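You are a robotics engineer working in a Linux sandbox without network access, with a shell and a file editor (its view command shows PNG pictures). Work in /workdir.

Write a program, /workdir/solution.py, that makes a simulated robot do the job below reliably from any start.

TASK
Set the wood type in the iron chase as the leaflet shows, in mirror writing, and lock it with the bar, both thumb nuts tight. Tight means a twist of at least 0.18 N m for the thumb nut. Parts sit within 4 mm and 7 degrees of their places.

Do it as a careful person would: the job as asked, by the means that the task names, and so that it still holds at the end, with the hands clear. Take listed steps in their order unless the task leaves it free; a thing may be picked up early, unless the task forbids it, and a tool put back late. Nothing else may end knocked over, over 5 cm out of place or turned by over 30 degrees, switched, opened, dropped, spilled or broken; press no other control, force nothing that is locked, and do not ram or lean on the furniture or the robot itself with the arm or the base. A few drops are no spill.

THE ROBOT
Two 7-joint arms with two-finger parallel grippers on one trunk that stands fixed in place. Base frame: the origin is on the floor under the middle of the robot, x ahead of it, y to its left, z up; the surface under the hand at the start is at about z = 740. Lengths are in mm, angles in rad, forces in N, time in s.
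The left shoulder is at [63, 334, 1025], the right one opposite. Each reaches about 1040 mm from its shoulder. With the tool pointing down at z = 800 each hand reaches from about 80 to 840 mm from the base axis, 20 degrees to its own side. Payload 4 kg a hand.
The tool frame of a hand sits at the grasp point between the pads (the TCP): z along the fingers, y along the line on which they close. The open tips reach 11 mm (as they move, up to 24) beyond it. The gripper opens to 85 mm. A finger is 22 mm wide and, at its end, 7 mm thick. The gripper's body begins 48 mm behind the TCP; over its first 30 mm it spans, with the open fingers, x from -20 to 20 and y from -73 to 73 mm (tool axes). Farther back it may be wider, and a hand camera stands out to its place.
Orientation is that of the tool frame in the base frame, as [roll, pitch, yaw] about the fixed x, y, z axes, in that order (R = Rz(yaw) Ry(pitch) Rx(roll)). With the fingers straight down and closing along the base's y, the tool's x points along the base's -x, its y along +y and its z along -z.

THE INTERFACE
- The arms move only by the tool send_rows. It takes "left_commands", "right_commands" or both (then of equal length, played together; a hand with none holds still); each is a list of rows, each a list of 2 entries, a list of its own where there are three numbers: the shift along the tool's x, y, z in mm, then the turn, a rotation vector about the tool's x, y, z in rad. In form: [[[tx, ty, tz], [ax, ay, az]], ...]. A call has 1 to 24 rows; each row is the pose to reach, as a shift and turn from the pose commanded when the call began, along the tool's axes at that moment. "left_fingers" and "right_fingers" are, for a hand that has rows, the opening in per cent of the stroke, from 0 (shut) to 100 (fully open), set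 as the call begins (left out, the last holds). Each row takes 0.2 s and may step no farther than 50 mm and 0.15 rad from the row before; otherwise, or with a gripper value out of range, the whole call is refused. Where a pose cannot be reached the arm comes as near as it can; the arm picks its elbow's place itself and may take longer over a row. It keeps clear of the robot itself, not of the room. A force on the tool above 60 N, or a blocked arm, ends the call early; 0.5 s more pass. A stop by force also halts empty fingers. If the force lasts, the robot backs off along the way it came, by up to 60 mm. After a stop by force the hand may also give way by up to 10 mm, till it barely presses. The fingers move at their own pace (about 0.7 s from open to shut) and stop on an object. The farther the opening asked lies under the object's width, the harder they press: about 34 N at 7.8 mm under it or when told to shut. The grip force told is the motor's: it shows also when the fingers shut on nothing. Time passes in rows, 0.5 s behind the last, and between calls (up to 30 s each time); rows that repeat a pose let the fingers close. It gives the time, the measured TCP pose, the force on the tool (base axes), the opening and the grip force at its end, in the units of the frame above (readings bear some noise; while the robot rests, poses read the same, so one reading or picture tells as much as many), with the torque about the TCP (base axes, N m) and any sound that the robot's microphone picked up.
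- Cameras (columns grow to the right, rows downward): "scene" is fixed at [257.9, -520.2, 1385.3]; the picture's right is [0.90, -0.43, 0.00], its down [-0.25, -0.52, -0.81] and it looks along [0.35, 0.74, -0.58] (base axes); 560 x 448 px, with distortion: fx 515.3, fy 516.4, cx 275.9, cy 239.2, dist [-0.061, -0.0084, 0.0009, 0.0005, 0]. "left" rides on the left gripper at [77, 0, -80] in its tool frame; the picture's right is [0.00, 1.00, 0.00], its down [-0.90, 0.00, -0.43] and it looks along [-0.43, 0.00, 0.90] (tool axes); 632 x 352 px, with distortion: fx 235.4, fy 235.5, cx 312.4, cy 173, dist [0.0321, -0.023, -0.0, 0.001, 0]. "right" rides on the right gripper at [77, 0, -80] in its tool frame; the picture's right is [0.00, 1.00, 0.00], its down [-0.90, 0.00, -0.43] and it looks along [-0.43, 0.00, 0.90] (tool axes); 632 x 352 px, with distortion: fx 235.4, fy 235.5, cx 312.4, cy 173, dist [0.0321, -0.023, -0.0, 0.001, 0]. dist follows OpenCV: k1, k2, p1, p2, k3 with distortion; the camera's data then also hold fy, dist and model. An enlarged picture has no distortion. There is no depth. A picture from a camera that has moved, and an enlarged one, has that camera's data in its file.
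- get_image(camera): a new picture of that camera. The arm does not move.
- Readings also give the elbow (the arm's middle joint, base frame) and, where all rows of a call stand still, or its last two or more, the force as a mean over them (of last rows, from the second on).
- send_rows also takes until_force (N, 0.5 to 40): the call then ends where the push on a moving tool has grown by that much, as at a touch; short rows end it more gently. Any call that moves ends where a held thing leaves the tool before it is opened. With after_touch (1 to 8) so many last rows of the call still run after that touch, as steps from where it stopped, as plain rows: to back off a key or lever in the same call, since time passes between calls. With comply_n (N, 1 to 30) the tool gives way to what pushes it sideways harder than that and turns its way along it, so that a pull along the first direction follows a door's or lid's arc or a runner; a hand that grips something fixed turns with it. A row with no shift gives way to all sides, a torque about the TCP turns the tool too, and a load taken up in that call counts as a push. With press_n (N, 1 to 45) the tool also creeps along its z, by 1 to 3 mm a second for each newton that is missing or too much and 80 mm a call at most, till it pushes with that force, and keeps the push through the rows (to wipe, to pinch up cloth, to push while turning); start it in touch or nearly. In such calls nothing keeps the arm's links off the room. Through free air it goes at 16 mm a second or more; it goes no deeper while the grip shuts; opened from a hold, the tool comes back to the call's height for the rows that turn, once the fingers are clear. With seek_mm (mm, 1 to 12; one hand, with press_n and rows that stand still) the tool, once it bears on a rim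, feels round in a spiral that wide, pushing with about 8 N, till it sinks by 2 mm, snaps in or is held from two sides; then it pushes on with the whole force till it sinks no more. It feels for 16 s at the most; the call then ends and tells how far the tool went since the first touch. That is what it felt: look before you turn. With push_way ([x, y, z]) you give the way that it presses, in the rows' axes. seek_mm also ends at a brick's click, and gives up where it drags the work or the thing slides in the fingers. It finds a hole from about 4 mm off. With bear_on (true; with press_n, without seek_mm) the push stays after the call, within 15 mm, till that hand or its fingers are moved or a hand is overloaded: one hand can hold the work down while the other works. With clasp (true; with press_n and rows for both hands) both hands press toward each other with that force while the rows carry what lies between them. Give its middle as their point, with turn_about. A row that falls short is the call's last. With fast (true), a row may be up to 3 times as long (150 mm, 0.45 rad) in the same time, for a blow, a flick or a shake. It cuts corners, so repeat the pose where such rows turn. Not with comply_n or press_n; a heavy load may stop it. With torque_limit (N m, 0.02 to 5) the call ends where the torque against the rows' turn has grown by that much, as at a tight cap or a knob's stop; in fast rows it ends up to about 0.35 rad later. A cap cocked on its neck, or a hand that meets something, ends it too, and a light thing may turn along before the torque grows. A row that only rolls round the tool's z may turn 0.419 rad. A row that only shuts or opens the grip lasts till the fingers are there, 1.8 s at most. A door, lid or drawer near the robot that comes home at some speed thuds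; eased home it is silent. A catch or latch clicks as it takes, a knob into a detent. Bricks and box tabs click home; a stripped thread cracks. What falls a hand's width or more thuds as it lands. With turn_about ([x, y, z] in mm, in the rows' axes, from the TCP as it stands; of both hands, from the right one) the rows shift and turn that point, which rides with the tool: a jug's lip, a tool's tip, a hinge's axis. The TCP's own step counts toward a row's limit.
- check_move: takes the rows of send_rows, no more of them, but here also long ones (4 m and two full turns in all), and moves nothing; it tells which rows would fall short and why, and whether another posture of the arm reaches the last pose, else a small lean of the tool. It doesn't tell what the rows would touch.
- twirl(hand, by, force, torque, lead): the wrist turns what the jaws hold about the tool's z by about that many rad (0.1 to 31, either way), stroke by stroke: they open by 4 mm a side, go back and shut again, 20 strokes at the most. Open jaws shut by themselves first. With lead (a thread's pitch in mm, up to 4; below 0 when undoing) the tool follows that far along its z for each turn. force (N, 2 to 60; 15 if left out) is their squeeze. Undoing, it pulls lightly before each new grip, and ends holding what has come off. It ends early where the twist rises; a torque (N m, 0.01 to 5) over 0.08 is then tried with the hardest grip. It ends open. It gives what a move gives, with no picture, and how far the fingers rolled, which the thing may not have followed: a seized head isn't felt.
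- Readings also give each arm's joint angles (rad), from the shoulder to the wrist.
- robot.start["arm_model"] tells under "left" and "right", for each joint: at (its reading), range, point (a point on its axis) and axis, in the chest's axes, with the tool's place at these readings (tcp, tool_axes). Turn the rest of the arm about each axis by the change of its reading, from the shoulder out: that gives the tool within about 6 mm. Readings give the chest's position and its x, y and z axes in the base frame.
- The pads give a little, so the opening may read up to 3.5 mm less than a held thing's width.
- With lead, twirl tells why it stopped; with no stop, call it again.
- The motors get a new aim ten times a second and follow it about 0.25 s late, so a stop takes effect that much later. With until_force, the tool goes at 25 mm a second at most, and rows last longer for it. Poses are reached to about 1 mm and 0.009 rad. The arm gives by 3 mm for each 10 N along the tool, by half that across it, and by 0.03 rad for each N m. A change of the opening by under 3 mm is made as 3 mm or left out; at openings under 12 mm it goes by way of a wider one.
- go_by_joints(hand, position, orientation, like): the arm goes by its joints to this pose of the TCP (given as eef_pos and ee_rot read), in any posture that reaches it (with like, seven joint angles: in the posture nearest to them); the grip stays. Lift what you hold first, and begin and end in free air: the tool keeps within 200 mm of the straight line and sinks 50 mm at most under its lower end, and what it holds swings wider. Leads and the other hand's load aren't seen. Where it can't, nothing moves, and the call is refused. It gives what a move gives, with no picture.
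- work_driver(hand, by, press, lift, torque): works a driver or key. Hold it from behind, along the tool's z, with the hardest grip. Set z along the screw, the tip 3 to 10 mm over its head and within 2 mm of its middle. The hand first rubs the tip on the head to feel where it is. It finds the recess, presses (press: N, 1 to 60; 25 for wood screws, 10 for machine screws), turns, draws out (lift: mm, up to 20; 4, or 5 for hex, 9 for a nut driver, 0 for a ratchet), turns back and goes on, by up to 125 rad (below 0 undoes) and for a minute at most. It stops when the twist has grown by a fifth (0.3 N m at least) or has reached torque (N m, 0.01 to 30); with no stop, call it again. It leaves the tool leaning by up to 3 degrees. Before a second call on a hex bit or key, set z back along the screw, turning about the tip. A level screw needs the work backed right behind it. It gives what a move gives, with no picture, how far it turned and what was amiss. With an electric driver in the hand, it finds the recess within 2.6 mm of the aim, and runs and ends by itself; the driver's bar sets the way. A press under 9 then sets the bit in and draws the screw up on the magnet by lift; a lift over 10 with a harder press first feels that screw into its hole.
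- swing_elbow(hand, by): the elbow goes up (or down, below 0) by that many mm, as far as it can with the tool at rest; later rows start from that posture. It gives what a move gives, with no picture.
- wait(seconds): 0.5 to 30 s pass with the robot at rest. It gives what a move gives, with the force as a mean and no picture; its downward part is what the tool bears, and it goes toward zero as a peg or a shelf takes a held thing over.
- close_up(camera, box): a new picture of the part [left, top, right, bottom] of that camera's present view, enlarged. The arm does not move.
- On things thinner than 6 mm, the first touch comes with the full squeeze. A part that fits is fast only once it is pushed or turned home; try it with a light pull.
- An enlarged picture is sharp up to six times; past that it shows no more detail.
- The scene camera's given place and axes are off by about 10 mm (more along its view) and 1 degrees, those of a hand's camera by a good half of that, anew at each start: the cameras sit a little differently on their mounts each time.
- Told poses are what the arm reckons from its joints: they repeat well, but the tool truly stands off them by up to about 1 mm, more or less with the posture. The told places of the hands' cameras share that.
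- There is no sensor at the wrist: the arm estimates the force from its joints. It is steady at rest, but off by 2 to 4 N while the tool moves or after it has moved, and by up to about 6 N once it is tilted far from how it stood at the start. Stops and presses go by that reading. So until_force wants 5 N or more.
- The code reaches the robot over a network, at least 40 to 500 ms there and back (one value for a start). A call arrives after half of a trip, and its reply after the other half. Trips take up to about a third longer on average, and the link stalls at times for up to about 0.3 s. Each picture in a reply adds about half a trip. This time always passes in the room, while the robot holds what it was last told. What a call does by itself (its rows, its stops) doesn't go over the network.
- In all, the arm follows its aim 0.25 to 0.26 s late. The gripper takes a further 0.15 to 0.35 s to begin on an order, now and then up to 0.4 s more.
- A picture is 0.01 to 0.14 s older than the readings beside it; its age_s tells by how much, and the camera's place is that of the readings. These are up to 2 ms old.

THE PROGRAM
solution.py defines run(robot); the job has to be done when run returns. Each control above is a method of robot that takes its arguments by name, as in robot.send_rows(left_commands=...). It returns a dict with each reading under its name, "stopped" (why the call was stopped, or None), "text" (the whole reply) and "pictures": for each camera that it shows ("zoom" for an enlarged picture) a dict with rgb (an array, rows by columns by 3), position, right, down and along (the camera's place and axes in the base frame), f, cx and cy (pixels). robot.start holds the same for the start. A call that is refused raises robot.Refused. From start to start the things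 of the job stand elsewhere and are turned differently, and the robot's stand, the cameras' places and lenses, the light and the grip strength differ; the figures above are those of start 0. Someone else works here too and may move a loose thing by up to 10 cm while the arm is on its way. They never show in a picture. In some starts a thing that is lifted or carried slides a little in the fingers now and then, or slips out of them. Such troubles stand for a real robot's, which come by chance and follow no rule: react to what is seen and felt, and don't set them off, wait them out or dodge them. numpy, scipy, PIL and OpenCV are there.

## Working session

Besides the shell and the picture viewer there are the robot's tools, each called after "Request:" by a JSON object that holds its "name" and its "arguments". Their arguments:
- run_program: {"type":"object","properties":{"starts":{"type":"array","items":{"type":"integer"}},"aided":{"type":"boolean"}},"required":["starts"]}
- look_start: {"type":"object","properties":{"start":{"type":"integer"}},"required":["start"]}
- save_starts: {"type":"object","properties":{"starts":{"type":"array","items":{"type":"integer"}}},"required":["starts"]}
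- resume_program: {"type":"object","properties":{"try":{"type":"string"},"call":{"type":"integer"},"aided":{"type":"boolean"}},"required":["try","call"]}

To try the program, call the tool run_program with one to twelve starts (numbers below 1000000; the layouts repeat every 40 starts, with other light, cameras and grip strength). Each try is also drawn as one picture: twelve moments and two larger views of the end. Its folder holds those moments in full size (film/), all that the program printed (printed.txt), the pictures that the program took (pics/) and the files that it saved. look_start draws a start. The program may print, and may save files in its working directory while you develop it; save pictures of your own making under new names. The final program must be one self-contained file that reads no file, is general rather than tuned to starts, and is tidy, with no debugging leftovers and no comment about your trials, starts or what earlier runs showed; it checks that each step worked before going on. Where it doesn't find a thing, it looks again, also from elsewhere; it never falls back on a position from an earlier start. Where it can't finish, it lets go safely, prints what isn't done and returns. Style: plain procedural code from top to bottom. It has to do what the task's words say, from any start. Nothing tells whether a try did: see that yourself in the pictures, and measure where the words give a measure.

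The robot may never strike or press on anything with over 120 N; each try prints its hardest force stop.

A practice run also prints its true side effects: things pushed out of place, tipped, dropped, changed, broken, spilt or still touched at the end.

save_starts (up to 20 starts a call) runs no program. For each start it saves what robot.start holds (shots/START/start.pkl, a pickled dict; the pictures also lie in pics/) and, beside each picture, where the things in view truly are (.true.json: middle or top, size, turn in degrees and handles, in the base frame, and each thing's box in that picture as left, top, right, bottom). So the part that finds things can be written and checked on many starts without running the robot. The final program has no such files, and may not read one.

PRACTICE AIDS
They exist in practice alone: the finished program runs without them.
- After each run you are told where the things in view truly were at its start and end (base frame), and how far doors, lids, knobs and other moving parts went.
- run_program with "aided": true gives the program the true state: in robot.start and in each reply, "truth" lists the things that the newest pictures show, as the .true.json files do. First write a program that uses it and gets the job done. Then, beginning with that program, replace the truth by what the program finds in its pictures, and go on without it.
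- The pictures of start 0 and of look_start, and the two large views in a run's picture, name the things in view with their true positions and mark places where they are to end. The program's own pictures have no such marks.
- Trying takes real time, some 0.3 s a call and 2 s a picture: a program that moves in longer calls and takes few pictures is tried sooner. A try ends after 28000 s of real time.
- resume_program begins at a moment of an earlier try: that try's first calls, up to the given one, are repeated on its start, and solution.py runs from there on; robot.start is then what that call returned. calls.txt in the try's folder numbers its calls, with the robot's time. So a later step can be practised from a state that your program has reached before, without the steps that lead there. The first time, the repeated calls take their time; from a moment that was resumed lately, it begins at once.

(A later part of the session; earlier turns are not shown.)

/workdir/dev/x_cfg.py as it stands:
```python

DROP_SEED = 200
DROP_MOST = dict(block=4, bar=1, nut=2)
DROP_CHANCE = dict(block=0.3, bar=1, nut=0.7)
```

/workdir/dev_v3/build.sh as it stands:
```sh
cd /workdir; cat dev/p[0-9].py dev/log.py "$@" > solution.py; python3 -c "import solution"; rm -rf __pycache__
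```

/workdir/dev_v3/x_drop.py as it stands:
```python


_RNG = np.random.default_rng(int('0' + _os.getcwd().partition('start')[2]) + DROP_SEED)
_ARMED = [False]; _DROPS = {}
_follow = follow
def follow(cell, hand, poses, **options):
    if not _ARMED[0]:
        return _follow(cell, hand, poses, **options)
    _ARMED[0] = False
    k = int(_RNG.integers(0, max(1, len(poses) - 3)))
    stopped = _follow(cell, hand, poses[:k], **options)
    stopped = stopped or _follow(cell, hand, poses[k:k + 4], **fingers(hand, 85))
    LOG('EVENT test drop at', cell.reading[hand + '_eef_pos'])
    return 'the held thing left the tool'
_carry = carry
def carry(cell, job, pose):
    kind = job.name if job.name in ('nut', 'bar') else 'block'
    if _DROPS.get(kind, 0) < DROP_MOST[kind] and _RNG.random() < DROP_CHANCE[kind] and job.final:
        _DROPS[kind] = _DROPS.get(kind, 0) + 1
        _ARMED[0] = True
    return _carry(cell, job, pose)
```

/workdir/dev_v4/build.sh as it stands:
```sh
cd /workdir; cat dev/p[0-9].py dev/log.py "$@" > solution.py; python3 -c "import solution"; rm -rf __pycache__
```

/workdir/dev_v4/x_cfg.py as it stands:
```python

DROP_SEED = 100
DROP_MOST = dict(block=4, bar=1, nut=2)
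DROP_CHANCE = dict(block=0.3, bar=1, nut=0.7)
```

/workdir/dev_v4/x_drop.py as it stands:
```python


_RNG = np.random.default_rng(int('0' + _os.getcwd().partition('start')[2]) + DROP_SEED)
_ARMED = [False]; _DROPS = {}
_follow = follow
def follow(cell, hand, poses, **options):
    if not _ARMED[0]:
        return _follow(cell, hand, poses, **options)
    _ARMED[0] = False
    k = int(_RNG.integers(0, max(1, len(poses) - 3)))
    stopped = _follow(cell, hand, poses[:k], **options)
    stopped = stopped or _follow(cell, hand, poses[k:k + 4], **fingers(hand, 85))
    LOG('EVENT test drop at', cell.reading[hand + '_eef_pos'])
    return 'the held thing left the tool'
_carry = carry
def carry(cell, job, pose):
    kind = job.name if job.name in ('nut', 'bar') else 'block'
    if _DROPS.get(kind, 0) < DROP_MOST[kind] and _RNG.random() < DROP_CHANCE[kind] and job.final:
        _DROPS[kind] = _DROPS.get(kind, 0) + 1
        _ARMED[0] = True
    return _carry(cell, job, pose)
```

```bash
cd /workdir; sed -i 's/DROP_SEED = 200/DROP_SEED = 300/' dev/x_cfg.py; sh dev/build.sh dev/x_cfg.py dev/x_drop.py
```

```text
(no output)
```

Request:
{"name": "run_program", "arguments": {"starts": [87,88,89,90,91,92,93,94]}}

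```text
start 87: the program ran to its end; ended at 1440 s after 760 calls; force stops 0; side effects: none; picture: runs/045_start87/film.png
truly, at the start (base frame, mm): iron chase middle [635.0, 60.0, 763.0], turned -90.0 degrees; letter t block middle [516.0, 269.0, 761.0], turned -13.0 degrees; letter h block middle [416.0, 87.0, 752.0], turned 146.0 degrees; letter a block middle [443.0, -57.0, 752.0], turned -37.0 degrees; letter n block middle [493.0, -62.0, 761.0], turned 117.0 degrees; letter k block middle [736.0, 196.0, 761.0], turned -23.0 degrees; red leaf block middle [619.0, 318.0, 752.0], turned 117.0 degrees; letter y block middle [785.0, -50.0, 757.0], turned 62.0 degrees; letter o block middle [585.0, 228.0, 761.0], turned -59.0 degrees; letter u block middle [434.0, 222.0, 752.0], turned -40.0 degrees; green leaf block middle [768.0, 84.0, 761.0], turned -70.0 degrees; locking bar middle [507.0, 60.0, 763.0], turned 0.0 degrees; thumb nut middle [405.0, 143.0, 748.0], turned -98.0 degrees; thumb nut middle [355.0, -22.0, 748.0], turned -160.0 degrees; yellow leaf blotter middle [527.0, -263.0, 763.0], turned -90.0 degrees; press lid middle [625.0, -263.0, 767.0], turned -90.0 degrees
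truly, at the end (base frame, mm): iron chase middle [634.0, 61.0, 763.0], turned -90.0 degrees; letter t block middle [657.0, 3.0, 769.0], turned -90.0 degrees; letter h block middle [658.0, 24.0, 769.0], turned 90.0 degrees; letter a block middle [658.0, 47.0, 769.0], turned -90.0 degrees; letter n block middle [658.0, 70.0, 769.0], turned 90.0 degrees; letter k block middle [658.0, 92.0, 769.0], turned -90.0 degrees; red leaf block middle [610.0, 5.0, 769.0], turned -90.0 degrees; letter y block middle [610.0, 27.0, 769.0], turned -90.0 degrees; letter o block middle [610.0, 49.0, 769.0], turned -90.0 degrees; letter u block middle [610.0, 69.0, 769.0], turned -90.0 degrees; green leaf block middle [610.0, 91.0, 769.0], turned -90.0 degrees; locking bar middle [634.0, 117.0, 772.0], turned 90.0 degrees; thumb nut middle [566.0, 117.0, 780.0], turned -151.0 degrees; thumb nut middle [702.0, 116.0, 780.0], turned 149.0 degrees; wing nut middle [530.0, -392.0, 758.0], turned 0.0 degrees; yellow leaf blotter middle [527.0, -263.0, 763.0], turned -90.0 degrees
The type is set and locked, both thumb nuts tight.

start 88: the program ran to its end; ended at 2357 s after 1063 calls; force stops 0; side effects: none; picture: runs/045_start88/film.png
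truly, at the start (base frame, mm): iron chase middle [635.0, 60.0, 763.0], turned -90.0 degrees; letter t block middle [632.0, -70.0, 761.0], turned -75.0 degrees; letter h block middle [432.0, -82.0, 752.0], turned -148.0 degrees; letter a block middle [417.0, 288.0, 752.0], turned 154.0 degrees; letter n block middle [675.0, -134.0, 761.0], turned -107.0 degrees; letter k block middle [777.0, 344.0, 752.0], turned -76.0 degrees; red leaf block middle [743.0, 293.0, 757.0], turned -133.0 degrees; letter y block middle [447.0, 57.0, 751.0], turned 114.0 degrees; letter o block middle [731.0, -62.0, 761.0], turned 32.0 degrees; letter u block middle [793.0, 26.0, 752.0], turned 1.0 degrees; green leaf block middle [802.0, -37.0, 753.0], turned -109.0 degrees; locking bar middle [636.0, 288.0, 760.0], turned -38.0 degrees; thumb nut middle [766.0, 203.0, 757.0], turned 178.0 degrees; thumb nut middle [518.0, -105.0, 757.0], turned 176.0 degrees; steel washer middle [530.0, -501.0, 760.0], turned -90.0 degrees; felt pad middle [527.0, -687.0, 764.0], turned -90.0 degrees
truly, at the end (base frame, mm): iron chase middle [635.0, 59.0, 763.0], turned -90.0 degrees; letter t block middle [659.0, 1.0, 769.0], turned -90.0 degrees; letter h block middle [659.0, 22.0, 769.0], turned -90.0 degrees; letter a block middle [659.0, 46.0, 769.0], turned -90.0 degrees; letter n block middle [659.0, 69.0, 769.0], turned 90.0 degrees; letter k block middle [660.0, 91.0, 769.0], turned -90.0 degrees; red leaf block middle [611.0, 3.0, 769.0], turned -90.0 degrees; letter y block middle [611.0, 26.0, 769.0], turned -90.0 degrees; letter o block middle [611.0, 47.0, 769.0], turned -90.0 degrees; letter u block middle [611.0, 68.0, 769.0], turned -90.0 degrees; green leaf block middle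 [612.0, 90.0, 769.0], turned -90.0 degrees; locking bar middle [635.0, 114.0, 772.0], turned -90.0 degrees; thumb nut middle [567.0, 115.0, 780.0], turned 99.0 degrees; thumb nut middle [703.0, 115.0, 780.0], turned -143.0 degrees; wing nut middle [530.0, -392.0, 758.0], turned 0.0 degrees; yellow leaf blotter middle [527.0, -263.0, 763.0], turned -90.0 degrees
The type is set and locked, both thumb nuts tight.

start 89: the program ran to its end; ended at 1956 s after 1003 calls; force stops 0; side effects: none; picture: runs/045_start89/film.png
truly, at the start (base frame, mm): iron chase middle [635.0, 60.0, 763.0], turned -90.0 degrees; letter t block middle [623.0, 221.0, 761.0], turned -41.0 degrees; letter h block middle [437.0, -141.0, 752.0], turned -110.0 degrees; letter a block middle [789.0, 241.0, 756.0], turned 87.0 degrees; letter n block middle [751.0, -51.0, 761.0], turned -63.0 degrees; letter k block middle [759.0, 39.0, 761.0], turned 128.0 degrees; red leaf block middle [747.0, 112.0, 761.0], turned 84.0 degrees; letter y block middle [589.0, -137.0, 761.0], turned 129.0 degrees; letter o block middle [649.0, -72.0, 761.0], turned 33.0 degrees; letter u block middle [575.0, 350.0, 752.0], turned 152.0 degrees; green leaf block middle [803.0, 153.0, 752.0], turned 35.0 degrees; locking bar middle [455.0, -32.0, 760.0], turned -54.0 degrees; thumb nut middle [635.0, 346.0, 748.0], turned 131.0 degrees; thumb nut middle [422.0, 156.0, 748.0], turned 35.0 degrees; blue project board middle [625.0, 60.0, 744.0], turned -90.0 degrees; yellow leaf blotter middle [527.0, -263.0, 763.0], turned -90.0 degrees
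truly, at the end (base frame, mm): iron chase middle [636.0, 61.0, 763.0], turned -90.0 degrees; letter t block middle [660.0, 3.0, 769.0], turned -90.0 degrees; letter h block middle [660.0, 24.0, 769.0], turned -90.0 degrees; letter a block middle [660.0, 47.0, 769.0], turned -90.0 degrees; letter n block middle [660.0, 70.0, 769.0], turned -90.0 degrees; letter k block middle [661.0, 92.0, 769.0], turned -90.0 degrees; red leaf block middle [612.0, 5.0, 769.0], turned -90.0 degrees; letter y block middle [612.0, 28.0, 769.0], turned -90.0 degrees; letter o block middle [612.0, 49.0, 769.0], turned -90.0 degrees; letter u block middle [612.0, 70.0, 769.0], turned -90.0 degrees; green leaf block middle [613.0, 92.0, 769.0], turned -90.0 degrees; locking bar middle [637.0, 117.0, 772.0], turned 90.0 degrees; thumb nut middle [568.0, 117.0, 780.0], turned 119.0 degrees; thumb nut middle [704.0, 116.0, 780.0], turned 78.0 degrees; wing nut middle [530.0, -392.0, 758.0], turned 0.0 degrees; yellow leaf blotter middle [527.0, -263.0, 763.0], turned -90.0 degrees
The type is set and locked, both thumb nuts tight.

start 90: the program ran to its end; ended at 1820 s after 925 calls; force stops 0; side effects: none; picture: runs/045_start90/film.png
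truly, at the start (base frame, mm): iron chase middle [699.0, 61.0, 763.0], turned 100.0 degrees; letter t block middle [408.0, 79.0, 752.0], turned 75.0 degrees; letter h block middle [605.0, -83.0, 761.0], turned 150.0 degrees; letter a block middle [655.0, 236.0, 761.0], turned -77.0 degrees; letter n block middle [769.0, 205.0, 761.0], turned 53.0 degrees; letter k block middle [571.0, 129.0, 761.0], turned 141.0 degrees; red leaf block middle [458.0, 207.0, 756.0], turned -68.0 degrees; letter y block middle [428.0, 126.0, 752.0], turned -4.0 degrees; letter o block middle [677.0, -133.0, 761.0], turned -117.0 degrees; letter u block middle [400.0, 192.0, 752.0], turned -170.0 degrees; green leaf block middle [482.0, 163.0, 761.0], turned -129.0 degrees; locking bar middle [607.0, 371.0, 754.0], turned -89.0 degrees; thumb nut middle [502.0, 104.0, 757.0], turned 157.0 degrees; thumb nut middle [392.0, -25.0, 748.0], turned -162.0 degrees; yellow leaf blotter middle [527.0, -263.0, 763.0], turned -90.0 degrees; press lid middle [625.0, -263.0, 767.0], turned -90.0 degrees
truly, at the end (base frame, mm): iron chase middle [699.0, 60.0, 763.0], turned 100.0 degrees; letter t block middle [665.0, 113.0, 769.0], turned 99.0 degrees; letter h block middle [669.0, 92.0, 769.0], turned -81.0 degrees; letter a block middle [672.0, 70.0, 769.0], turned 99.0 degrees; letter n block middle [677.0, 47.0, 769.0], turned -80.0 degrees; letter k block middle [680.0, 25.0, 769.0], turned 100.0 degrees; red leaf block middle [713.0, 119.0, 769.0], turned 99.0 degrees; letter y block middle [717.0, 97.0, 769.0], turned 100.0 degrees; letter o block middle [721.0, 76.0, 769.0], turned 100.0 degrees; letter u block middle [724.0, 56.0, 769.0], turned 100.0 degrees; green leaf block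 middle [727.0, 34.0, 769.0], turned 99.0 degrees; locking bar middle [708.0, 5.0, 772.0], turned -80.0 degrees; thumb nut middle [641.0, -6.0, 780.0], turned 106.0 degrees; thumb nut middle [775.0, 16.0, 780.0], turned 126.0 degrees; wing nut middle [530.0, -392.0, 758.0], turned 0.0 degrees; yellow leaf blotter middle [527.0, -263.0, 763.0], turned -90.0 degrees
The type is set and locked, both thumb nuts tight.

start 91: the program ran to its end; ended at 1530 s after 801 calls; force stops 0; side effects: none; picture: runs/045_start91/film.png
truly, at the start (base frame, mm): iron chase middle [689.0, 63.0, 763.0], turned 14.0 degrees; letter t block middle [553.0, 343.0, 752.0], turned -124.0 degrees; letter h block middle [571.0, -109.0, 761.0], turned -104.0 degrees; letter a block middle [703.0, 330.0, 752.0], turned 123.0 degrees; letter n block middle [689.0, -107.0, 761.0], turned -94.0 degrees; letter k block middle [391.0, 228.0, 752.0], turned 71.0 degrees; red leaf block middle [769.0, 206.0, 761.0], turned -145.0 degrees; letter y block middle [489.0, -105.0, 761.0], turned 88.0 degrees; letter o block middle [551.0, 83.0, 761.0], turned 78.0 degrees; letter u block middle [663.0, 237.0, 761.0], turned -69.0 degrees; green leaf block middle [414.0, 24.0, 752.0], turned -138.0 degrees; locking bar middle [507.0, 60.0, 763.0], turned 0.0 degrees; thumb nut middle [508.0, 259.0, 757.0], turned 66.0 degrees; thumb nut middle [413.0, 146.0, 748.0], turned -174.0 degrees; blue project board middle [625.0, 60.0, 744.0], turned -90.0 degrees; yellow leaf blotter middle [527.0, -263.0, 763.0], turned -90.0 degrees
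truly, at the end (base frame, mm): iron chase middle [689.0, 64.0, 763.0], turned 14.0 degrees; letter t block middle [740.0, 101.0, 769.0], turned 14.0 degrees; letter h block middle [720.0, 96.0, 769.0], turned 14.0 degrees; letter a block middle [697.0, 91.0, 769.0], turned 14.0 degrees; letter n block middle [674.0, 85.0, 769.0], turned 14.0 degrees; letter k block middle [653.0, 80.0, 769.0], turned 14.0 degrees; red leaf block middle [750.0, 54.0, 769.0], turned 14.0 degrees; letter y block middle [728.0, 48.0, 769.0], turned 14.0 degrees; letter o block middle [707.0, 43.0, 769.0], turned -166.0 degrees; letter u block middle [687.0, 38.0, 769.0], turned 14.0 degrees; green leaf block middle [666.0, 33.0, 769.0], turned 14.0 degrees; locking bar middle [636.0, 51.0, 772.0], turned -166.0 degrees; thumb nut middle [651.0, -16.0, 780.0], turned 74.0 degrees; thumb nut middle [619.0, 117.0, 780.0], turned -177.0 degrees; wing nut middle [530.0, -392.0, 758.0], turned 0.0 degrees; yellow leaf blotter middle [527.0, -263.0, 763.0], turned -90.0 degrees
The type is set and locked, both thumb nuts tight.

start 92: the program ran to its end; ended at 2499 s after 1122 calls; force stops 0; side effects: none; picture: runs/045_start92/film.png
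truly, at the start (base frame, mm): iron chase middle [609.0, 78.0, 763.0], turned 90.0 degrees; letter t block middle [803.0, 125.0, 750.0], turned -107.0 degrees; letter h block middle [691.0, -132.0, 761.0], turned -115.0 degrees; letter a block middle [524.0, 268.0, 761.0], turned 47.0 degrees; letter n block middle [752.0, 83.0, 761.0], turned -81.0 degrees; letter k block middle [391.0, 204.0, 752.0], turned -166.0 degrees; red leaf block middle [476.0, 264.0, 761.0], turned -154.0 degrees; letter y block middle [495.0, -123.0, 761.0], turned -136.0 degrees; letter o block middle [749.0, 218.0, 761.0], turned 114.0 degrees; letter u block middle [597.0, 333.0, 752.0], turned 106.0 degrees; green leaf block middle [454.0, 100.0, 752.0], turned 55.0 degrees; locking bar middle [390.0, 78.0, 754.0], turned -167.0 degrees; thumb nut middle [755.0, 29.0, 757.0], turned -42.0 degrees; thumb nut middle [494.0, 179.0, 757.0], turned 170.0 degrees; yellow leaf blotter middle [527.0, -263.0, 763.0], turned -90.0 degrees; blue project board middle [625.0, 60.0, 744.0], turned -90.0 degrees
truly, at the end (base frame, mm): iron chase middle [610.0, 80.0, 763.0], turned 90.0 degrees; letter t block middle [586.0, 138.0, 769.0], turned 90.0 degrees; letter h block middle [585.0, 117.0, 769.0], turned 90.0 degrees; letter a block middle [585.0, 94.0, 769.0], turned 90.0 degrees; letter n block middle [586.0, 70.0, 769.0], turned -90.0 degrees; letter k block middle [586.0, 48.0, 769.0], turned 90.0 degrees; red leaf block middle [633.0, 136.0, 769.0], turned 90.0 degrees; letter y block middle [634.0, 113.0, 769.0], turned 90.0 degrees; letter o block middle [634.0, 92.0, 769.0], turned -90.0 degrees; letter u block middle [634.0, 71.0, 769.0], turned 90.0 degrees; green leaf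 block middle [634.0, 49.0, 769.0], turned 90.0 degrees; locking bar middle [611.0, 24.0, 772.0], turned -90.0 degrees; thumb nut middle [542.0, 24.0, 780.0], turned -44.0 degrees; thumb nut middle [678.0, 24.0, 780.0], turned 84.0 degrees; wing nut middle [530.0, -392.0, 758.0], turned 0.0 degrees; yellow leaf blotter middle [527.0, -263.0, 763.0], turned -90.0 degrees
The type is set and locked, both thumb nuts tight.

start 93: the program ran to its end; ended at 3327 s after 1613 calls; force stops 0; side effects: none; picture: runs/045_start93/film.png
truly, at the start (base frame, mm): iron chase middle [676.0, 65.0, 763.0], turned -176.0 degrees; letter t block middle [524.0, 306.0, 752.0], turned 100.0 degrees; letter h block middle [702.0, -123.0, 761.0], turned 155.0 degrees; letter a block middle [542.0, -95.0, 761.0], turned -52.0 degrees; letter n block middle [791.0, -64.0, 752.0], turned -18.0 degrees; letter k block middle [457.0, -69.0, 752.0], turned 36.0 degrees; red leaf block middle [573.0, 357.0, 752.0], turned -163.0 degrees; letter y block middle [635.0, -59.0, 761.0], turned 124.0 degrees; letter o block middle [610.0, -129.0, 761.0], turned -106.0 degrees; letter u block middle [419.0, 47.0, 752.0], turned -170.0 degrees; green leaf block middle [417.0, 96.0, 752.0], turned 45.0 degrees; locking bar middle [437.0, 260.0, 754.0], turned -153.0 degrees; thumb nut middle [700.0, 342.0, 748.0], turned -57.0 degrees; thumb nut middle [397.0, -47.0, 748.0], turned 37.0 degrees; yellow leaf blotter middle [527.0, -263.0, 763.0], turned -90.0 degrees; press lid middle [625.0, -263.0, 767.0], turned -90.0 degrees
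truly, at the end (base frame, mm): iron chase middle [676.0, 65.0, 763.0], turned -176.0 degrees; letter t block middle [619.0, 38.0, 769.0], turned -176.0 degrees; letter h block middle [640.0, 39.0, 769.0], turned -176.0 degrees; letter a block middle [663.0, 40.0, 769.0], turned -176.0 degrees; letter n block middle [687.0, 42.0, 769.0], turned 4.0 degrees; letter k block middle [709.0, 44.0, 769.0], turned -176.0 degrees; red leaf block middle [618.0, 86.0, 769.0], turned -176.0 degrees; letter y block middle [641.0, 87.0, 769.0], turned -176.0 degrees; letter o block middle [662.0, 88.0, 769.0], turned -176.0 degrees; letter u block middle [682.0, 89.0, 769.0], turned -176.0 degrees; green leaf block middle [704.0, 91.0, 769.0], turned -176.0 degrees; locking bar middle [732.0, 69.0, 772.0], turned -176.0 degrees; thumb nut middle [727.0, 137.0, 780.0], turned 24.0 degrees; thumb nut middle [736.0, 1.0, 780.0], turned -88.0 degrees; wing nut middle [530.0, -392.0, 758.0], turned 0.0 degrees; yellow leaf blotter middle [527.0, -263.0, 763.0], turned -90.0 degrees
The type is set and locked, both thumb nuts tight.

start 94: the program ran to its end; ended at 2159 s after 1191 calls; force stops 0; side effects: none; picture: runs/045_start94/film.png
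truly, at the start (base frame, mm): iron chase middle [635.0, 160.0, 763.0], turned -90.0 degrees; letter t block middle [368.0, 291.0, 752.0], turned -13.0 degrees; letter h block middle [442.0, 329.0, 752.0], turned -11.0 degrees; letter a block middle [413.0, 134.0, 752.0], turned 139.0 degrees; letter n block middle [463.0, 9.0, 757.0], turned -50.0 degrees; letter k block middle [748.0, 150.0, 761.0], turned -149.0 degrees; red leaf block middle [688.0, 438.0, 752.0], turned -122.0 degrees; letter y block middle [414.0, 53.0, 752.0], turned -91.0 degrees; letter o block middle [639.0, 30.0, 761.0], turned 13.0 degrees; letter u block middle [624.0, 394.0, 756.0], turned 21.0 degrees; green leaf block middle [491.0, -37.0, 761.0], turned -161.0 degrees; locking bar middle [507.0, 160.0, 763.0], turned 0.0 degrees; thumb nut middle [753.0, 228.0, 757.0], turned 15.0 degrees; thumb nut middle [617.0, 336.0, 757.0], turned 8.0 degrees; yellow leaf blotter middle [527.0, -163.0, 763.0], turned -90.0 degrees; press lid middle [625.0, -163.0, 767.0], turned -90.0 degrees
truly, at the end (base frame, mm): iron chase middle [635.0, 160.0, 763.0], turned -90.0 degrees; letter t block middle [658.0, 102.0, 769.0], turned -90.0 degrees; letter h block middle [659.0, 123.0, 769.0], turned -90.0 degrees; letter a block middle [658.0, 146.0, 769.0], turned -90.0 degrees; letter n block middle [659.0, 170.0, 769.0], turned 90.0 degrees; letter k block middle [658.0, 192.0, 769.0], turned -90.0 degrees; red leaf block middle [610.0, 104.0, 769.0], turned -90.0 degrees; letter y block middle [610.0, 127.0, 769.0], turned -90.0 degrees; letter o block middle [611.0, 148.0, 769.0], turned 90.0 degrees; letter u block middle [611.0, 168.0, 769.0], turned -90.0 degrees; green leaf block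 middle [611.0, 190.0, 769.0], turned -90.0 degrees; locking bar middle [635.0, 215.0, 772.0], turned 90.0 degrees; thumb nut middle [736.0, 240.0, 761.0], turned 46.0 degrees; thumb nut middle [703.0, 216.0, 785.0], turned -113.0 degrees; steel washer middle [530.0, -349.0, 760.0], turned -90.0 degrees; steel washer middle [530.0, -401.0, 760.0], turned -90.0 degrees
Not finished: a part would not go to its place: nut. Not set: none. Nuts tight: 0 of 2.
```

```bash
cd /workdir; ls dev; ls runs | tail -12; grep -c . runs/045_start94/log.txt; grep -n "EVENT" runs/045_start*/log.txt | grep -i astray | head -20
```

```text
base0.py
build.sh
cal0.pkl
cmp.py
collect.py
dbg.py
ed.py
fit0.py
fit1.py
fit2.py
fitbar.py
kin0.py
log.py
look.py
mc.py
mont.py
off.py
old_tail.py
p1.py
p2.py
p3.py
p4.py
p5.py
p6.py
p7.py
p8.py
p9.py
reg.py
rep.sh
showid.py
t1.py
t2.py
t3.py
t4.py
t5.py
v1.py
v2.py
x_bar.py
x_cfg.py
x_cfg2.py
x_drop.py
x_el.py
x_pull.py
x_res.py
x_short.py
x_tw.py
041_start86
042_start69
043_start81
044_start69
045_start87
045_start88
045_start89
045_start90
045_start91
045_start92
045_start93
045_start94
279
runs/045_start92/log.txt:37:476 EVENT astray [ 1.52 -1.94 -0.93] [ 0.28  0.03 -0.03]  
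runs/045_start93/log.txt:262:2458 EVENT astray [-0.86 -1.2  -2.48] [0.23 0.02 0.06]  
```

```bash
cd /workdir; cat dev/p8.py
```

```text
# ---------------------------------------------------------------- choosing how to hold and where to put down

PLAY = 4.0                       # between an open finger and the part
LEAST_GAP = 1.5
STEEPEST = 55 * DEG
STROKE_TURN = 70 * DEG           # a nut must take this much turning before it is let go
SQUARELY = [np.eye(4)]
ASKEW = [shift(Z * 20) @ turn(axis * 10 * DEG) @ shift(-Z * 20) for axis in (X, -X, Z, -Z)]
# How a nut and the bar may be put down. The odd angles are steps on the way back to upright.
LIES = {"nut": [turn(Y * angle * DEG) for angle in (0, 90, 105, 180)],
        "bar": [turn(X * angle * DEG) for angle in (0, 20, -20, 90, -90, 112.5, -112.5, 180)]}


def grasps_round(axis, middle, size, depths, offsets, cost=0):
    """Grasps on a box that close along an axis, from all round it: (tool in the part's frame, width, cost).

    The middle of the tips lies at a depth beyond the box's middle, and at an offset across the pads.
    """
    square, width, ways = np.eye(4), float(axis @ size), []
    square[:3, :3] = np.c_[np.roll(axis, -1), axis, np.roll(axis, 1)]
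    face = np.array(list(product(np.linspace(-0.47, 0.47, 16), [0], np.linspace(-0.47, 0.47, 16))))
    face = apply(square, face) * size + middle
    for angle, depth, offset in product(np.arange(0, 360, 10) * DEG, depths, offsets):
        tips = shift(middle) @ square @ turn(Y * angle) @ shift([offset, 0, depth])
        x, _, z = apply(inverse(tips), face).T
        touched = np.mean((abs(x) < 11) & (z < 0)) * np.prod(size) / width
        if touched > 55:
            ways += [(tips @ shift(-Z * finger_tip(width)) @ side, width, cost + 170 / touched + 0.03 * abs(offset))
                     for side in CUBE_TURNS[::2]]
    return ways


@lru_cache(maxsize=None)
def grasps(name):
    """All ways to hold a part, without those in which a finger would meet the part itself."""
    if name == "nut":
        middle, head = Z * (NUT_HEIGHT - HEAD_HEIGHT) / 2, np.array([14, 2 * NUT_RADIUS, HEAD_HEIGHT])
        ways = (grasps_round(Y, middle, head, (1, 3, 5), (0,)) + grasps_round(Y, middle, head, (2,), (-9, 9), 2)
                + grasps_round(Z, 0 * Z, np.array([12, 12, NUT_HEIGHT]), (1, 3, 5), (0,), 2))
    elif name == "bar":
        handle, sideways = Z * (PLATE[2] + HANDLE[2]) / 2, range(-10, 11, 2)
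        tongues = TONGUE + X * 2 * SLOT_Y
        ways = (grasps_round(Y, handle, HANDLE, (0, 2, 4), (0,))
                + grasps_round(X, handle, HANDLE, (-4, -2, 0, 2, 4), sideways)
                + grasps_round(X, -Z * (PLATE[2] + TONGUE[2]) / 2, tongues, (0, 3), (-11, -9, 9, 11), 2)
                + [way for x in (-53, 53) for way in grasps_round(Z, X * x, np.r_[22, PLATE[1:]], (0, 3), (0,), 3)])
    else:
        size = np.array(SOLIDS[name][0][1])
        ways = [way for axis in (X, Y, Z)
                for way in grasps_round(axis, 0 * Z, size, (-6, -3.5, -1.5, 1.5), (-7, -3.5, 0, 3.5, 7))]
    tools, widths, costs = map(np.array, zip(*ways))
    free = hand_gaps(tools, widths + 2 * PLAY, 0, SOLIDS[name]) > LEAST_GAP
    return Record(tools=tools[free], widths=widths[free], costs=costs[free])


def hand_gaps(tools, widths, play, boxes):
    """How much room the gripper has at each of these poses."""
    room = np.zeros(len(tools))
    for width in set(widths):
        these = tools[widths == width]
        points = gripper_points(width, play) @ these[:, :3, :3].transpose(0, 2, 1) + these[:, None, :3, 3]
        room[widths == width] = gaps(points, boxes)
    return room


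def about(pose, angle):
    """The turn about the upright line through a pose, clockwise from above."""
    return shift(pose[:3, 3]) @ turn(-Z * angle) @ shift(-pose[:3, 3])


def close_to(poses, pose):
    turned_alike = (poses[:, :3, :3] * pose[:3, :3]).sum(axis=(1, 2)) > 1 + 2 * np.cos(16 * DEG)
    return turned_alike & (np.linalg.norm(poses[:, :3, 3] - pose[:3, 3], axis=1) < 12)


def grasp_costs(cell, part, pose, stroke=0.0, skew=np.eye(4)):
    """What it costs each hand to hold a part in this pose by each grasp, and to turn it by a stroke."""
    ways = grasps(part.name)
    boxes = [box for box in obstacles(cell, part) if gaps(pose[None, :3, 3], [box]) < 99]
    tools = pose @ ways.tools @ skew
    tilts = np.arccos(np.clip(-tools[:, 2, 2], -1, 1))
    usable = np.flatnonzero(tilts < STEEPEST)
    room = hand_gaps(tools[usable], ways.widths[usable], PLAY, boxes + cell.fixtures[2:5])
    costs = np.full((len(cell.hands), len(tools)), np.inf)
    own = ways.costs + (tilts / (30 * DEG)) ** 2 + sum(0.7 * close_to(tools, tool) for tool in cell.tried)
    for index, gap in zip(usable[room > LEAST_GAP], room[room > LEAST_GAP]):
        base = own[index] + 0.3 * max(0, 4.5 - gap) + 0.05 * max(0, 10 - gap)
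        costs[:, index] = [base + max(strain(hand, about(pose, angle) @ tools[index]) for angle in {0, stroke / 2, stroke})
                           + (hand != "left") for hand in cell.hands]
    return costs


def alike(name, pose):
    """The poses in which a part looks the same."""
    return [pose @ spin for spin in yawed([np.eye(4)], 360, {"nut": 15, "bar": 180, "H": 180, "N": 180, "O": 180}.get(name, 360))]


def free_spots(cell, part):
    """Level, uncluttered places in front of the robot, the best first."""
    radius, boxes, spots = np.linalg.norm(corners(SOLIDS[part.name]), axis=1).max(), obstacles(cell, part)[2:], []
    for x, y in product(range(380, 601, 15), range(-120, 361, 15)):
        heights = floor_heights(cell, np.array([x, y, 0]), min(radius + 12, 50))
        point = np.array([x, y, heights[0]])
        room = min(gaps(point[None] + Z * 8, boxes), radius + 55) - radius
        if len(heights) == 1 and heights[0] < TABLE + BOARD[2] + 1 and room > 0:
            spots.append((room - 0.05 * np.hypot(x - 480, y - 70), point))
    chosen = []
    for _, point in sorted(spots, key=lambda spot: -spot[0]):
        if all(np.linalg.norm(point - other) > 70 for other in chosen):
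            chosen.append(point)
    return chosen[:3]


def rests(cell, part, spot):
    """The poses in which a part can be put down on a spot, with nothing else under it."""
    faces = LIES.get(part.name, FACE_UP[:5])
    poses = [resting(part.name, attitude, spot, spot[2]) for attitude in yawed(faces, 360, 45)]
    points = np.vstack([apply(middle, lattice(-np.array(size) / 2, np.array(size) / 2, 10))
                        for middle, size in SOLIDS[part.name]])
    boxes = obstacles(cell, part)[1 if spot[2] == TABLE else 2:]
    return [pose for pose in poses if gaps(apply(pose, points) * [1, 1, 0] + Z * (spot[2] + 4), boxes) > 5]


def plan(cell, part, goal, skews=SQUARELY):
    """The first of the cheapest chain of moves that brings a part to its goal, or None.

    With no goal the part is to end upright on a free spot. A move has one hand and one grasp.
    """
    sources = list(product(alike(part.name, part.pose), skews))
    leaving = np.array([grasp_costs(cell, part, pose, skew=skew) for pose, skew in sources])
    if np.isinf(leaving).all():
        return None
    direct, ending = None, None
    if goal is not None:
        goals = alike(part.name, goal)
        ending = np.array([grasp_costs(cell, part, pose, STROKE_TURN * (part.name == "nut")) for pose in goals])
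        if part.name == "bar":   # only in a nearly upright hand do its holes find the studs
            ending[..., -grasps("bar").tools[:, 2, 2] < np.cos(25 * DEG)] = np.inf
        direct = cheapest(part, sources, leaving, goals, ending, True)
    if direct and direct.cost < 9:
        return direct
    for spot in free_spots(cell, part):
        stops = rests(cell, part, spot)
        if not stops:
            continue
        holding = np.array([grasp_costs(cell, part, pose) for pose in stops])
        if goal is None:
            onward = np.array([0 if pose[2, 2] > 0.9 else np.inf for pose in stops])
        else:
            onward = (holding + ending.min(axis=0)).min(axis=(1, 2)) + 2
        for _ in range(3):
            onward = np.minimum(onward, (holding + (holding + onward[:, None, None]).min(axis=0)).min(axis=(1, 2)) + 2)
        onward = onward + sum(2 * close_to(np.array(stops), stop) for stop in cell.tried)
        staged = cheapest(part, sources, leaving, stops, holding + onward[:, None, None], False)
        if staged:
            return direct if direct and direct.cost < staged.cost else staged
    return direct


def cheapest(part, sources, leaving, targets, arriving, final):
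    """The cheapest single move from one of the sources to one of the targets, or None."""
    total = leaving.min(axis=0) + arriving.min(axis=0)
    hand, index = np.unravel_index(total.argmin(), total.shape)
    if total[hand, index] == np.inf:
        return None
    (source, skew), ways = sources[leaving[:, hand, index].argmin()], grasps(part.name)
    return Record(name=part.name, hand=list(SHOULDER)[hand], grasp=ways.tools[index], width=ways.widths[index],
                  source=source, skew=skew, target=targets[arriving[:, hand, index].argmin()], final=final,
                  cost=total[hand, index])
```

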